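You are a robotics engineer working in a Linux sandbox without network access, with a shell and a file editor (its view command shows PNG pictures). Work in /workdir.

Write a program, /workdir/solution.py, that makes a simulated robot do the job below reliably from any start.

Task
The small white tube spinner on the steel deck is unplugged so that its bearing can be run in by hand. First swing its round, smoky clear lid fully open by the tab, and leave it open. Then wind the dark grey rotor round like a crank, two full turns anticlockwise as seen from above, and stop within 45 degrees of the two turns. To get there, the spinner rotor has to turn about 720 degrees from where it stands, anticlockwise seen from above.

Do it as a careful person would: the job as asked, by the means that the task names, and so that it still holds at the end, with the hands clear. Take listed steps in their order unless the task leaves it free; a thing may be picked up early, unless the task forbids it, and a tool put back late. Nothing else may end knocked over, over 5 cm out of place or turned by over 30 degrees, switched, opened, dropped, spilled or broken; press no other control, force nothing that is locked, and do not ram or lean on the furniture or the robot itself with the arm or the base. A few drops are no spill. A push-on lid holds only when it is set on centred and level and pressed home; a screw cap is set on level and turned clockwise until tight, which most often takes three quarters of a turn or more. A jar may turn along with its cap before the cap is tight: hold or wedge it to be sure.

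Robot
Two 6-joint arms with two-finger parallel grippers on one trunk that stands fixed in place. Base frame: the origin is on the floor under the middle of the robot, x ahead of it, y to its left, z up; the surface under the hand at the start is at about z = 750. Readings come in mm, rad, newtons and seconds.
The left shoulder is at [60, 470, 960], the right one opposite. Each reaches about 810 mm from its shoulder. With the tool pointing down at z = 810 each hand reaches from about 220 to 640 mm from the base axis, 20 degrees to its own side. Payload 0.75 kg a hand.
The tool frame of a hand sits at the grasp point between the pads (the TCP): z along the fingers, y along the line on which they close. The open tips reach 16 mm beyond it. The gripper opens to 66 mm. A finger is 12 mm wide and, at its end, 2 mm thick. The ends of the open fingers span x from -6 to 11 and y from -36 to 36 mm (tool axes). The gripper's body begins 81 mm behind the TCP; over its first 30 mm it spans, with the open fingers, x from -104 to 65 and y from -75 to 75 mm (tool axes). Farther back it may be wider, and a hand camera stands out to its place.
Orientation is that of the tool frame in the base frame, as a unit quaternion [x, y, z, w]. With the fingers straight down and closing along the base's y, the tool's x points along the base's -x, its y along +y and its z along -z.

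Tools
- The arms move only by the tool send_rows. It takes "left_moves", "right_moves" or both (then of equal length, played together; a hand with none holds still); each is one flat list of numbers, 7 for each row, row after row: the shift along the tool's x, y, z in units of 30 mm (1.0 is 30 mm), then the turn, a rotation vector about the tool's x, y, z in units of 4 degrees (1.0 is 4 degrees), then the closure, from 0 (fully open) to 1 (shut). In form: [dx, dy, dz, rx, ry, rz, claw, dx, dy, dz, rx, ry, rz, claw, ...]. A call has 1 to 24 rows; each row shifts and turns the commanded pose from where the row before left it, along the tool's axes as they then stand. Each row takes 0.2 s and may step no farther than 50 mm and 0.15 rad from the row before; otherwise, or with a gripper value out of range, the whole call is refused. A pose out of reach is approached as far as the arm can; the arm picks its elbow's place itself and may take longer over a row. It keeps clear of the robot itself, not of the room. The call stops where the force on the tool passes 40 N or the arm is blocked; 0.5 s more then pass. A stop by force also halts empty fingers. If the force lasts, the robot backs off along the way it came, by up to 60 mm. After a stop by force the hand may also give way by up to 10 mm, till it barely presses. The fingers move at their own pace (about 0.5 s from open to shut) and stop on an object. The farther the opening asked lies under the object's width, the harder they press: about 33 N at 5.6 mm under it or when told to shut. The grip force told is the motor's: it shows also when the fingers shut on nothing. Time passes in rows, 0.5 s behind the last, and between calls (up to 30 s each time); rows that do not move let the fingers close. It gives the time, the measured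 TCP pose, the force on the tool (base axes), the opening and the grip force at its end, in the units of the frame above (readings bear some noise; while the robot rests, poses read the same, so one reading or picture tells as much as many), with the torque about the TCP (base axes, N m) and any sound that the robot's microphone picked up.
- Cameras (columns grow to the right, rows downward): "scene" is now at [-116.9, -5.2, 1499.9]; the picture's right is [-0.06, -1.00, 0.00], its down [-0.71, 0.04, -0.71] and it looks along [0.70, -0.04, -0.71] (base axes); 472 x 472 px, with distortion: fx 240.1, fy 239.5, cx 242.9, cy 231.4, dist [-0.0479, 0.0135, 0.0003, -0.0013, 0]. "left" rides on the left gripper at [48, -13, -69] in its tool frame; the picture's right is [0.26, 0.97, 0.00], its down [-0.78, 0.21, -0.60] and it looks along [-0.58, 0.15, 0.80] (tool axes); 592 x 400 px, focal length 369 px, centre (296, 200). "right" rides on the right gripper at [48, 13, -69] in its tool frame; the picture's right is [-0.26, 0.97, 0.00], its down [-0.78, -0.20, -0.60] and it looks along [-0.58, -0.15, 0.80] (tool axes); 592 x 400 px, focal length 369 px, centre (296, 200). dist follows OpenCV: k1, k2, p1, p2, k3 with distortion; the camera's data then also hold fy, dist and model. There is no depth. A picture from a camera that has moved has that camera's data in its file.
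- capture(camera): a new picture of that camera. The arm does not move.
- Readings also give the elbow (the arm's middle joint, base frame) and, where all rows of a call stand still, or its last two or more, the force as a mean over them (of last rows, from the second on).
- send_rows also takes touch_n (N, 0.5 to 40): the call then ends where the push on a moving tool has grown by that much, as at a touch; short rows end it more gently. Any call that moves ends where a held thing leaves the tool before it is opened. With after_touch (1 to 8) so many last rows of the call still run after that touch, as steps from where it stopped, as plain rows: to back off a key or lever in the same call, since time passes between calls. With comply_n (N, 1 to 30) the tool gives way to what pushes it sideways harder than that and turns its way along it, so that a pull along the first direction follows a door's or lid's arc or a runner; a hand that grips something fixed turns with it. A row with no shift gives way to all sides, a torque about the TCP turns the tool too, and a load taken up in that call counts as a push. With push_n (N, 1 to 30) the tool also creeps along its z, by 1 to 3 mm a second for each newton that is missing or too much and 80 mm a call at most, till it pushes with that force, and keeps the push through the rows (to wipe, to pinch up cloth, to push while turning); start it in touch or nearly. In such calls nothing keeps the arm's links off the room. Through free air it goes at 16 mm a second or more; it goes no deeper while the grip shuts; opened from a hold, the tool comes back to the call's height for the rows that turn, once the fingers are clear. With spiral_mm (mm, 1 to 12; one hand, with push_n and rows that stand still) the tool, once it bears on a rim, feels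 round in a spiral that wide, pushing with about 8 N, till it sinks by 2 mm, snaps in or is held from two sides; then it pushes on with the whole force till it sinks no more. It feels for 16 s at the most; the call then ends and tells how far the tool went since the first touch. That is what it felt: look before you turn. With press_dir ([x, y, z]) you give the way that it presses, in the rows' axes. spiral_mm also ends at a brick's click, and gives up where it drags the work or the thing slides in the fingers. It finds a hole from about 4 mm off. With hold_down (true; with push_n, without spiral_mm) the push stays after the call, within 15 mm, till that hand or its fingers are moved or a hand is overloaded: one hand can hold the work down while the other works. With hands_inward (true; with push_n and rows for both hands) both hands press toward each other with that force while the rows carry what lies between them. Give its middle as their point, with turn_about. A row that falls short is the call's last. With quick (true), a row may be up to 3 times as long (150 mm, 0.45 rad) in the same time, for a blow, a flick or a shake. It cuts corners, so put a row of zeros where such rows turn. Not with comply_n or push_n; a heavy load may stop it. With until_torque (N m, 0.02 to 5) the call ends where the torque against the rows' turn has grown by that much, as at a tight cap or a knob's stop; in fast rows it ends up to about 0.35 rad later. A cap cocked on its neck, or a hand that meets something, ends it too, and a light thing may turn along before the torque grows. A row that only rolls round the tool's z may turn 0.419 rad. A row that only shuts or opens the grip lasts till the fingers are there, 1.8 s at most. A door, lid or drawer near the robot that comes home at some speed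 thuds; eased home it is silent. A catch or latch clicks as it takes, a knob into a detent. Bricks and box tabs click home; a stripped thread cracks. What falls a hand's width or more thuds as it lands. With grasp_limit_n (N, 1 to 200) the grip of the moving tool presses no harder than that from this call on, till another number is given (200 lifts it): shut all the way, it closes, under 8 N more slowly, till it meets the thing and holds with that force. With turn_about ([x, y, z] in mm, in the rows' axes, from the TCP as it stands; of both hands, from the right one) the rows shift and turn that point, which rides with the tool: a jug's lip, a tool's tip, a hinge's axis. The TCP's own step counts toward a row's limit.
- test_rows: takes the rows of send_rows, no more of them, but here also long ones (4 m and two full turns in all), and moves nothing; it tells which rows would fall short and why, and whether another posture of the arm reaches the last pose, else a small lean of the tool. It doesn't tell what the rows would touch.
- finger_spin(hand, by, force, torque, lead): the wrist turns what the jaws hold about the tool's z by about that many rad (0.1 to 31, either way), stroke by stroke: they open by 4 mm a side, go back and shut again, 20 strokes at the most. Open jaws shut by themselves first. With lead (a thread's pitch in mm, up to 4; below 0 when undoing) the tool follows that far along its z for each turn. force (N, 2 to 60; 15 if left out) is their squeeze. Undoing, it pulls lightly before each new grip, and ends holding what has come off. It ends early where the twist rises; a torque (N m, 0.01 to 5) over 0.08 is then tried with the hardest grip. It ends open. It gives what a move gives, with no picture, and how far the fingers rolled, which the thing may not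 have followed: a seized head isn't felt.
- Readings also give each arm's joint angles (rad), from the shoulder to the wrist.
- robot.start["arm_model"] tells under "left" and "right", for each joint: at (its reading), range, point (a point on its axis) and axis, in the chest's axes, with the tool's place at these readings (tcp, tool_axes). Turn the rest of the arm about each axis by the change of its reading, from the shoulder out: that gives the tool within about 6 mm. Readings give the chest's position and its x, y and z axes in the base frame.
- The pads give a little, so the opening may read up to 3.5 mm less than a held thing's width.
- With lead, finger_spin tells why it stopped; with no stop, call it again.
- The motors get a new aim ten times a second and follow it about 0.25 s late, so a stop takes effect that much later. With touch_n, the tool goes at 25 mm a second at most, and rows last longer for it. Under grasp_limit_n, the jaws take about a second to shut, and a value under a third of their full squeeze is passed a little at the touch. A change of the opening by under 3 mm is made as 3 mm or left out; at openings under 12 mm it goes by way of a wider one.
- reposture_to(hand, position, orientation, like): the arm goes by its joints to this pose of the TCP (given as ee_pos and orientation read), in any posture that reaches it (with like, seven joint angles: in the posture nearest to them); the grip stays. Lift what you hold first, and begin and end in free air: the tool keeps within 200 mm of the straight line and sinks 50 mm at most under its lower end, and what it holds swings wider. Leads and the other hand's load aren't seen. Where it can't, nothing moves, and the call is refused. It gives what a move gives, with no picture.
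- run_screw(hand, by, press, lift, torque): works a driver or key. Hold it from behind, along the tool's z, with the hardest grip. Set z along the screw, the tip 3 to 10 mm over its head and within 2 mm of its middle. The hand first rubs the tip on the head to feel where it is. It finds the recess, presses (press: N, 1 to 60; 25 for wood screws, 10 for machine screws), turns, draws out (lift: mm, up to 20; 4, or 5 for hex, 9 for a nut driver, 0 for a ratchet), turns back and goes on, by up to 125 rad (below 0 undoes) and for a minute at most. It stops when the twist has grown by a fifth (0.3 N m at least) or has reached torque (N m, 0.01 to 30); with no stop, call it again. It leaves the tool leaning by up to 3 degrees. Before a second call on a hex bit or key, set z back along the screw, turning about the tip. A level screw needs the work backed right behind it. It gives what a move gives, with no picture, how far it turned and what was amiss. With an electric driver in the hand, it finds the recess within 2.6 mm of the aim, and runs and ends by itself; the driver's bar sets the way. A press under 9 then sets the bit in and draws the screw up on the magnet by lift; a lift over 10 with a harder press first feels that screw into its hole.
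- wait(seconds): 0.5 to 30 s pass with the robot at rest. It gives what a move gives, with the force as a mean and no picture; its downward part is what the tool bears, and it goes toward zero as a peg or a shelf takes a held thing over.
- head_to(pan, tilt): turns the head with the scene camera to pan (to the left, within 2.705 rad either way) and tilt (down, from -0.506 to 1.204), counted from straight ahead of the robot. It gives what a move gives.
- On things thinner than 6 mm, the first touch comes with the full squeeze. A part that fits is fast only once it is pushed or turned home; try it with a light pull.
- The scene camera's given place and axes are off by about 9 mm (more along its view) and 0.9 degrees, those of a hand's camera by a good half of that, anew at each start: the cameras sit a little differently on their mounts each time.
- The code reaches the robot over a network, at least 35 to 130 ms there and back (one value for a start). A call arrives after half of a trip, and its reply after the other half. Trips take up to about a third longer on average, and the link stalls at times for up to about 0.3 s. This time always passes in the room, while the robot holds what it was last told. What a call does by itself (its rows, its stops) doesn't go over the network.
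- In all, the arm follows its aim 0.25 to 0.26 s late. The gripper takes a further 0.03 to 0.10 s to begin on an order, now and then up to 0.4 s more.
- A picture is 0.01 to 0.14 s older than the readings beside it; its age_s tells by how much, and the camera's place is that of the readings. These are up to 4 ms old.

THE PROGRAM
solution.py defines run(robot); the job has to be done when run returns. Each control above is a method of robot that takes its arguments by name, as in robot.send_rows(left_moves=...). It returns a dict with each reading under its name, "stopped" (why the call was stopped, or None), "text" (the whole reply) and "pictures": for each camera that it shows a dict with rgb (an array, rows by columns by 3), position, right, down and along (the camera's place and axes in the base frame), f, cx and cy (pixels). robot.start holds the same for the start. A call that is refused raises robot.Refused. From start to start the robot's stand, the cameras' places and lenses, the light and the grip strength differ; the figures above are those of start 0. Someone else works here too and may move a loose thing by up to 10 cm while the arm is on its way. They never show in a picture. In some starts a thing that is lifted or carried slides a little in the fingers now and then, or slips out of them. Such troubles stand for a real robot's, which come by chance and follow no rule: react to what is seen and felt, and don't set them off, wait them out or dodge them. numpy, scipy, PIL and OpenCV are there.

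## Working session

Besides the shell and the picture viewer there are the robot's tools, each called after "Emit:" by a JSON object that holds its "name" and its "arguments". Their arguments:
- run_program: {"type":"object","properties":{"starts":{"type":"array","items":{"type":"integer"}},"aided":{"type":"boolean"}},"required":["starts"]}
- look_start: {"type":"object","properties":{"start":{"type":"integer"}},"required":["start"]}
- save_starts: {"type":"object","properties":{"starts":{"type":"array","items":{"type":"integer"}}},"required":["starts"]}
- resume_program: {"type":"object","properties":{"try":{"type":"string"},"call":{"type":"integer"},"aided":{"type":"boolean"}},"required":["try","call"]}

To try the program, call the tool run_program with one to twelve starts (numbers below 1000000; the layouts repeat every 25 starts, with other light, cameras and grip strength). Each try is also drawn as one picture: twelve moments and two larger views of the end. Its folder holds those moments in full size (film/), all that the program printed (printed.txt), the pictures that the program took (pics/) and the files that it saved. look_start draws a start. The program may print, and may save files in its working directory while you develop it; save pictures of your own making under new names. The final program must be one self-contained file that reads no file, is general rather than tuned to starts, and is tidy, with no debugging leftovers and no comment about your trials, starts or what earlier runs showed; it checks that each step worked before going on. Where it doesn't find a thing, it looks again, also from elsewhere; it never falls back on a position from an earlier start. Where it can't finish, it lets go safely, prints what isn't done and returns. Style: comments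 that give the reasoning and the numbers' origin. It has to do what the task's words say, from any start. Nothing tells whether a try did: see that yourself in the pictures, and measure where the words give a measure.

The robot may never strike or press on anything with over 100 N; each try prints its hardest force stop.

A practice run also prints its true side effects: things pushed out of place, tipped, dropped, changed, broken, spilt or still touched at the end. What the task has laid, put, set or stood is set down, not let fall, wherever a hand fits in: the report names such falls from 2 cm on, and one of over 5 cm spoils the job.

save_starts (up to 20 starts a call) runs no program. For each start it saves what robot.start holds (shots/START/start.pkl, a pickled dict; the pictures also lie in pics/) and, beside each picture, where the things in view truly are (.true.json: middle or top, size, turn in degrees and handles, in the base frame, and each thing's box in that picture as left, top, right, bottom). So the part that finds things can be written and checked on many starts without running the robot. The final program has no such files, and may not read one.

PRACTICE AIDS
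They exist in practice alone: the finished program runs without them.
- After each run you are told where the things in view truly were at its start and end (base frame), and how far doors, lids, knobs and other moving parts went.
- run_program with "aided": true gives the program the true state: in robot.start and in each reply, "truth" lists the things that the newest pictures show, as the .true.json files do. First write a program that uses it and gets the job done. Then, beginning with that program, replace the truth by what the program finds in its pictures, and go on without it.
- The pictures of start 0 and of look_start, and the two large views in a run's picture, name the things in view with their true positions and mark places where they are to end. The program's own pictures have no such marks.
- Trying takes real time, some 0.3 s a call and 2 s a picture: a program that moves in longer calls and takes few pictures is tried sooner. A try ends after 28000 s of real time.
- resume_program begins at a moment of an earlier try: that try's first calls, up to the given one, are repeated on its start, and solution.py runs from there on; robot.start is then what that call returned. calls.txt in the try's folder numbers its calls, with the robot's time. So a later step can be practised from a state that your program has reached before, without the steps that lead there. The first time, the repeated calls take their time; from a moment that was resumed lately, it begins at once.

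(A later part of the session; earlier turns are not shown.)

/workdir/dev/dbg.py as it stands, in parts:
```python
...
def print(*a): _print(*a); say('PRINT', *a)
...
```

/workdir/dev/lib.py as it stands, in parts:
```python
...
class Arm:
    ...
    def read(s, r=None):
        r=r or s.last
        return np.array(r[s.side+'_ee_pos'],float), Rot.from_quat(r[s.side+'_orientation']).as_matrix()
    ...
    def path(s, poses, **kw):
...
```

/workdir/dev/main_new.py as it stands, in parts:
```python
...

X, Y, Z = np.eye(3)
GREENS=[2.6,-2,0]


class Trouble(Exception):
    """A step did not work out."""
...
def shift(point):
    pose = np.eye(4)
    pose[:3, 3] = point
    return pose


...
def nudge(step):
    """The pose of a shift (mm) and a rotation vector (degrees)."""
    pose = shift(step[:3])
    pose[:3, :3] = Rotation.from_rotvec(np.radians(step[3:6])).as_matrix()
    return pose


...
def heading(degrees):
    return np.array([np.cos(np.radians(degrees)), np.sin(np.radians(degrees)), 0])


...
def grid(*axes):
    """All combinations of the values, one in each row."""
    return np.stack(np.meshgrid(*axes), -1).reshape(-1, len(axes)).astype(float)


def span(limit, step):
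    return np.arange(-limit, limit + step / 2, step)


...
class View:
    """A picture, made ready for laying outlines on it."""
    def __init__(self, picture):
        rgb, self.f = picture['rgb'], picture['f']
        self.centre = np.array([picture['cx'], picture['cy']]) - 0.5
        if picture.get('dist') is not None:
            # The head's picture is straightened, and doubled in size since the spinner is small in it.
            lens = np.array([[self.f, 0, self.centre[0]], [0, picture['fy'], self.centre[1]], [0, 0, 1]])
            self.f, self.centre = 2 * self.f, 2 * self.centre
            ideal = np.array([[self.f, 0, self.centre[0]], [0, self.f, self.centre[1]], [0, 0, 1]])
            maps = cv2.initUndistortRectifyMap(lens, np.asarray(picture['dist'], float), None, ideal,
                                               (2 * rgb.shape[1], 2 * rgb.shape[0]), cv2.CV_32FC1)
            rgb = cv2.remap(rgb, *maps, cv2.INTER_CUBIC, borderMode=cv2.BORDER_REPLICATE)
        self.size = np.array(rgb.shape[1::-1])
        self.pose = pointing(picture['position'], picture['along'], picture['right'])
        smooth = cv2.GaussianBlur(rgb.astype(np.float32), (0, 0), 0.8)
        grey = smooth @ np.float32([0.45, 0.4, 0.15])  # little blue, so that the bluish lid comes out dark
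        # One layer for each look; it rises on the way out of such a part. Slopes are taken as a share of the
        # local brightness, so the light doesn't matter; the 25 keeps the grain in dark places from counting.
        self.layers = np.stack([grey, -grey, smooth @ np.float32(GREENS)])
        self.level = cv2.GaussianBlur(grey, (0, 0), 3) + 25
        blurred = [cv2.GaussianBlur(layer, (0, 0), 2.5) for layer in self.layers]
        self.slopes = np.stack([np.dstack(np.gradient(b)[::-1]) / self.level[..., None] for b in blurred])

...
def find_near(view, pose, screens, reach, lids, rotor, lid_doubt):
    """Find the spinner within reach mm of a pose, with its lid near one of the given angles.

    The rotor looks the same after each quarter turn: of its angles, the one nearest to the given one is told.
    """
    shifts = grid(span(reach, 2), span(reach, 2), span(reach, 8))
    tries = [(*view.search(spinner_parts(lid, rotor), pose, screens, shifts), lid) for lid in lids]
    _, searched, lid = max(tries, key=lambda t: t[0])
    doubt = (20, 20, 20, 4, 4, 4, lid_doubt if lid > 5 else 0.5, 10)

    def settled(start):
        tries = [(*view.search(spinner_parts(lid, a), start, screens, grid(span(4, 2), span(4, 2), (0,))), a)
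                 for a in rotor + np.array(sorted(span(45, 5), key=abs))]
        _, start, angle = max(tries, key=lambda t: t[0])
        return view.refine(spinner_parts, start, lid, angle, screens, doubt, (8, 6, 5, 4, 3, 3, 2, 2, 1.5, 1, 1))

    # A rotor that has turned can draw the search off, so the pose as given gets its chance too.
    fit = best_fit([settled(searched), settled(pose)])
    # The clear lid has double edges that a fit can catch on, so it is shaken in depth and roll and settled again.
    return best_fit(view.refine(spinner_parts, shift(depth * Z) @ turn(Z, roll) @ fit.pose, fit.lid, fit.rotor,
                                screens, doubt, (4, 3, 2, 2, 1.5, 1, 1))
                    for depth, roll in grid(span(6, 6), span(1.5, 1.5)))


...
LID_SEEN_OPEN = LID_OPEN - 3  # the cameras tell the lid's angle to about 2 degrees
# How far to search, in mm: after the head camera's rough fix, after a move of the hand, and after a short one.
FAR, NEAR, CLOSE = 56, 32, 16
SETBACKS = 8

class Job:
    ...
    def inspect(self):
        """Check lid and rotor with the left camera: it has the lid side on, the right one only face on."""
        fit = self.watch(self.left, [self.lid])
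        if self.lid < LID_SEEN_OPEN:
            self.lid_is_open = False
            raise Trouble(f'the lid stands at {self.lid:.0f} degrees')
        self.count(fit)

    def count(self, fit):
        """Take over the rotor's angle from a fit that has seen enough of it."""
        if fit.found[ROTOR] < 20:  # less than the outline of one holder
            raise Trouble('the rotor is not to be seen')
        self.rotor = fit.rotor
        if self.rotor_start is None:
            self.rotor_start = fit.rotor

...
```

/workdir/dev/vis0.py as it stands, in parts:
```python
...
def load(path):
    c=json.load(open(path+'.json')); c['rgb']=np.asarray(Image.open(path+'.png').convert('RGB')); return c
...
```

```bash
cd /workdir; python3 - <<'E'
p='dev/main_new.py'; s=open(p).read()
def rep(a,b):
    global s
    assert s.count(a)==1,a; s=s.replace(a,b)
rep("X, Y, Z = np.eye(3)\nGREENS=[2.6,-2,0]\n","X, Y, Z = np.eye(3)\n")
rep("        self.layers = np.stack([grey, -grey, smooth @ np.float32(GREENS)])\n",
    "        # Green is told by its lack of red and by being darker, since a glaring white housing has no colour left.\n"
    "        self.layers = np.stack([grey, -grey, smooth @ np.float32([3, -2, 0])])\n")
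rep("    shifts = grid(span(reach, 2), span(reach, 2), span(reach, 8))\n",
    "    step = max(2, reach / 28)  # a wide search is from farther off, where 3 mm are within the blur of the slopes\n"
    "    shifts = grid(span(reach, step), span(reach, step), span(reach, 4 * step))\n")
rep("FAR, NEAR, CLOSE = 56, 32, 16\n","FAR, NEAR, CLOSE = 84, 32, 16\n")
rep("# How far to search, in mm: after the head camera's rough fix, after a move of the hand, and after a short one.\n",
    "# How far to search, in mm: after the head camera's rough fix (twice its error and the hand's together), after a\n"
    "# move of the hand, and after a short one.\n")
rep("""                self.count(fit)
                if norm((eye.frame[:3, 3] - stand)[:2]) > 10:  # twice the scatter of fits from this far
                    raise Trouble('the spinner has shifted')
""","""                if norm((eye.frame[:3, 3] - stand)[:2]) > 10:  # beyond the scatter of fits from this far
                    raise Trouble('the spinner has shifted')
                self.count(fit)
""")
open(p,'w').write(s)
E
diff dev/main.py dev/main_new.py
cat > dev/t_far.py <<'E'
import sys,pickle,glob,time,numpy as np
sys.path.insert(0,'/workdir/dev')
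from main_new import *
part=int(sys.argv[1]); rng=np.random.default_rng(part); tot=bad=wrong=0; t0=time.time()
for d in sorted(glob.glob('/workdir/runs/01[0235]_*'))[part::2]:
    st,C,F=pickle.load(open(d+'/log.pkl','rb')); N=pickle.load(open(d+'/near.pkl','rb'))
    for n,a,fit in N:
        if a[2]!=56 or fit['support']<.6: continue
        view=View(list(C[n-1][2]['pictures'].values())[0]); pose,screens,_,lids,rotor,ld=a
        for k in range(4):
            off=rng.uniform(20,90)*heading(rng.uniform(0,360))+rng.uniform(-15,15)*Z
            start=pose if k==0 else fit['pose']@shift(off)@nudge(np.r_[0,0,0,rng.normal(0,2,3)])
            f=find_near(view,start,screens,FAR,lids,rotor,ld); err=norm((inv(fit['pose'])@f.pose)[:3,3]); tot+=1
            if f.support<.5 or err>8:
                bad+=f.support<.5; wrong+=f.support>=.5
                print(d[-12:],n,k,'off %.0f'%norm(off),'s %.2f (%.2f) err %.0f'%(f.support,fit['support'],err),flush=True)
print(tot,'tries',bad,'rejected',wrong,'wrong',round((time.time()-t0)/tot,1),'s each')
E
export OMP_NUM_THREADS=1 OPENBLAS_NUM_THREADS=1
timeout 560 python3 dev/t_far.py 0 > /tmp/e1.txt 2>&1 & timeout 560 python3 dev/t_far.py 1 > /tmp/e2.txt 2>&1; wait; cat /tmp/e1.txt /tmp/e2.txt
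```

```text
194c194,195
<         self.layers = np.stack([grey, -grey, smooth @ np.float32([2.6, -2, 0])])
---
>         # Green is told by its lack of red and by being darker, since a glaring white housing has no colour left.
>         self.layers = np.stack([grey, -grey, smooth @ np.float32([3, -2, 0])])
313c314,315
<     shifts = grid(span(reach, 2), span(reach, 2), span(reach, 8))
---
>     step = max(2, reach / 28)  # a wide search is from farther off, where 3 mm are within the blur of the slopes
>     shifts = grid(span(reach, step), span(reach, step), span(reach, 4 * step))
315,319c317
<     _, pose, lid = max(tries, key=lambda t: t[0])
<     shifts = grid(span(4, 2), span(4, 2), (0,))
<     tries = [(*view.search(spinner_parts(lid, a), pose, screens, shifts), a)
<              for a in rotor + np.array(sorted(span(45, 5), key=abs))]
<     _, pose, rotor = max(tries, key=lambda t: t[0])
---
>     _, searched, lid = max(tries, key=lambda t: t[0])
321c319,327
<     fit = view.refine(spinner_parts, pose, lid, rotor, screens, doubt, (8, 6, 5, 4, 3, 3, 2, 2, 1.5, 1, 1))
---
> 
>     def settled(start):
>         tries = [(*view.search(spinner_parts(lid, a), start, screens, grid(span(4, 2), span(4, 2), (0,))), a)
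>                  for a in rotor + np.array(sorted(span(45, 5), key=abs))]
>         _, start, angle = max(tries, key=lambda t: t[0])
>         return view.refine(spinner_parts, start, lid, angle, screens, doubt, (8, 6, 5, 4, 3, 3, 2, 2, 1.5, 1, 1))
> 
>     # A rotor that has turned can draw the search off, so the pose as given gets its chance too.
>     fit = best_fit([settled(searched), settled(pose)])
538,539c544,546
< # How far to search, in mm: after the head camera's rough fix, after a move of the hand, and after a short one.
< FAR, NEAR, CLOSE = 56, 32, 16
---
> # How far to search, in mm: after the head camera's rough fix (twice its error and the hand's together), after a
> # move of the hand, and after a short one.
> FAR, NEAR, CLOSE = 84, 32, 16
759,760c766
<                 self.count(fit)
<                 if norm((eye.frame[:3, 3] - stand)[:2]) > 10:  # twice the scatter of fits from this far
---
>                 if norm((eye.frame[:3, 3] - stand)[:2]) > 10:  # beyond the scatter of fits from this far
761a768
>                 self.count(fit)
s/010_start3 7 3 off 87 s 0.13 (0.76) err 62
s/010_start6 80 2 off 32 s 0.43 (0.78) err 6
s/012_start3 67 2 off 78 s 0.39 (0.76) err 46
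s/012_start5 17 0 off 55 s 0.49 (0.92) err 32
s/013_start6 28 2 off 90 s 0.38 (0.90) err 114
s/013_start6 68 3 off 50 s 0.38 (0.79) err 103
s/012_start4 63 2 off 39 s 0.65 (0.70) err 8
015_start208 134 1 off 58 s 0.50 (0.84) err 38
```

```bash
cd /workdir; cat > dev/t_far.py <<'E'
import sys,pickle,glob,time,numpy as np
sys.path.insert(0,'/workdir/dev')
import importlib; M=importlib.import_module(sys.argv[1]); globals().update({k:v for k,v in vars(M).items() if not k.startswith('__')})
reach=float(sys.argv[2]); rng=np.random.default_rng(0); R=[]; t0=time.time()
for d in sorted(glob.glob('/workdir/runs/01[0235]_*')):
    st,C,F=pickle.load(open(d+'/log.pkl','rb')); N=pickle.load(open(d+'/near.pkl','rb'))
    for n,a,fit in N:
        if a[2]!=56 or fit['support']<.6: continue
        view=View(list(C[n-1][2]['pictures'].values())[0]); pose,screens,_,lids,rotor,ld=a
        if len(lids)>3: lids=[l for l in lids if abs(l-fit['lid'])<12]
        for k in range(4):
            off=rng.uniform(20,90)*heading(rng.uniform(0,360))+rng.uniform(-15,15)*Z
            start=fit['pose']@shift(off)@nudge(np.r_[0,0,0,rng.normal(0,2,3)])
            if k==0: start=pose; off=(inv(fit['pose'])@pose)[:3,3]
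            f=find_near(view,start,screens,reach,lids,rotor,ld); err=norm((inv(fit['pose'])@f.pose)[:3,3])
            R.append((k,norm(off),f.support,err))
            if f.support>=.5 and err>10: print('WRONG',d[-12:],n,k,'off %.0f'%norm(off),'s %.2f (%.2f) err %.0f'%(f.support,fit['support'],err),flush=True)
R=np.array(R); print(sys.argv[1:],len(R),'tries',round((time.time()-t0)/len(R),1),'s each')
print(' real priors: rejected',(R[R[:,0]==0,2]<.5).sum(),'of',(R[:,0]==0).sum(),'offsets top',np.sort(R[R[:,0]==0,1])[-8:].round())
for lo,hi in((0,45),(45,65),(65,100)):
    m=(R[:,0]>0)&(R[:,1]>=lo)&(R[:,1]<hi); print(' off',lo,hi,'n',m.sum(),'rejected',(R[m,2]<.5).sum(),'wrong',((R[m,2]>=.5)&(R[m,3]>10)).sum())
E
export OMP_NUM_THREADS=1 OPENBLAS_NUM_THREADS=1
python3 dev/t_far.py main_new 56 > /tmp/e1.txt 2>&1 & python3 dev/t_far.py main_new 84 > /tmp/e2.txt 2>&1; wait; cat /tmp/e1.txt /tmp/e2.txt
```

```text
['main_new', '56'] 256 tries 1.5 s each
 real priors: rejected 0 of 64 offsets top [34. 40. 43. 44. 49. 53. 60. 72.]
 off 0 45 n 63 rejected 1 wrong 0
 off 45 65 n 65 rejected 1 wrong 0
 off 65 100 n 64 rejected 26 wrong 0
['main_new', '84'] 256 tries 1.5 s each
 real priors: rejected 1 of 64 offsets top [34. 40. 43. 44. 49. 53. 60. 72.]
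 off 0 45 n 63 rejected 1 wrong 0
 off 45 65 n 65 rejected 0 wrong 0
 off 65 100 n 64 rejected 0 wrong 0
```

```bash
cd /workdir; cp dev/main_new.py dev/main.py; cp dev/main.py solution.py; python3 -m py_compile solution.py && echo ok; awk 'length>120' solution.py | wc -l; grep -c -i "truth\|pickle\|GREENS" solution.py; sed -n 306,334p solution.py; md5sum solution.py
```

```text
ok
0
0
                    for _, pose in tries[:5])


def find_near(view, pose, screens, reach, lids, rotor, lid_doubt):
    """Find the spinner within reach mm of a pose, with its lid near one of the given angles.

    The rotor looks the same after each quarter turn: of its angles, the one nearest to the given one is told.
    """
    step = max(2, reach / 28)  # a wide search is from farther off, where 3 mm are within the blur of the slopes
    shifts = grid(span(reach, step), span(reach, step), span(reach, 4 * step))
    tries = [(*view.search(spinner_parts(lid, rotor), pose, screens, shifts), lid) for lid in lids]
    _, searched, lid = max(tries, key=lambda t: t[0])
    doubt = (20, 20, 20, 4, 4, 4, lid_doubt if lid > 5 else 0.5, 10)

    def settled(start):
        tries = [(*view.search(spinner_parts(lid, a), start, screens, grid(span(4, 2), span(4, 2), (0,))), a)
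                 for a in rotor + np.array(sorted(span(45, 5), key=abs))]
        _, start, angle = max(tries, key=lambda t: t[0])
        return view.refine(spinner_parts, start, lid, angle, screens, doubt, (8, 6, 5, 4, 3, 3, 2, 2, 1.5, 1, 1))

    # A rotor that has turned can draw the search off, so the pose as given gets its chance too.
    fit = best_fit([settled(searched), settled(pose)])
    # The clear lid has double edges that a fit can catch on, so it is shaken in depth and roll and settled again.
    return best_fit(view.refine(spinner_parts, shift(depth * Z) @ turn(Z, roll) @ fit.pose, fit.lid, fit.rotor,
                                screens, doubt, (4, 3, 2, 2, 1.5, 1, 1))
                    for depth, roll in grid(span(6, 6), span(1.5, 1.5)))


# ----------------------------------------------------------------------------------------------------------- moving
c5e177fb176f6ba5ddd76e2867f2552d  solution.py
```

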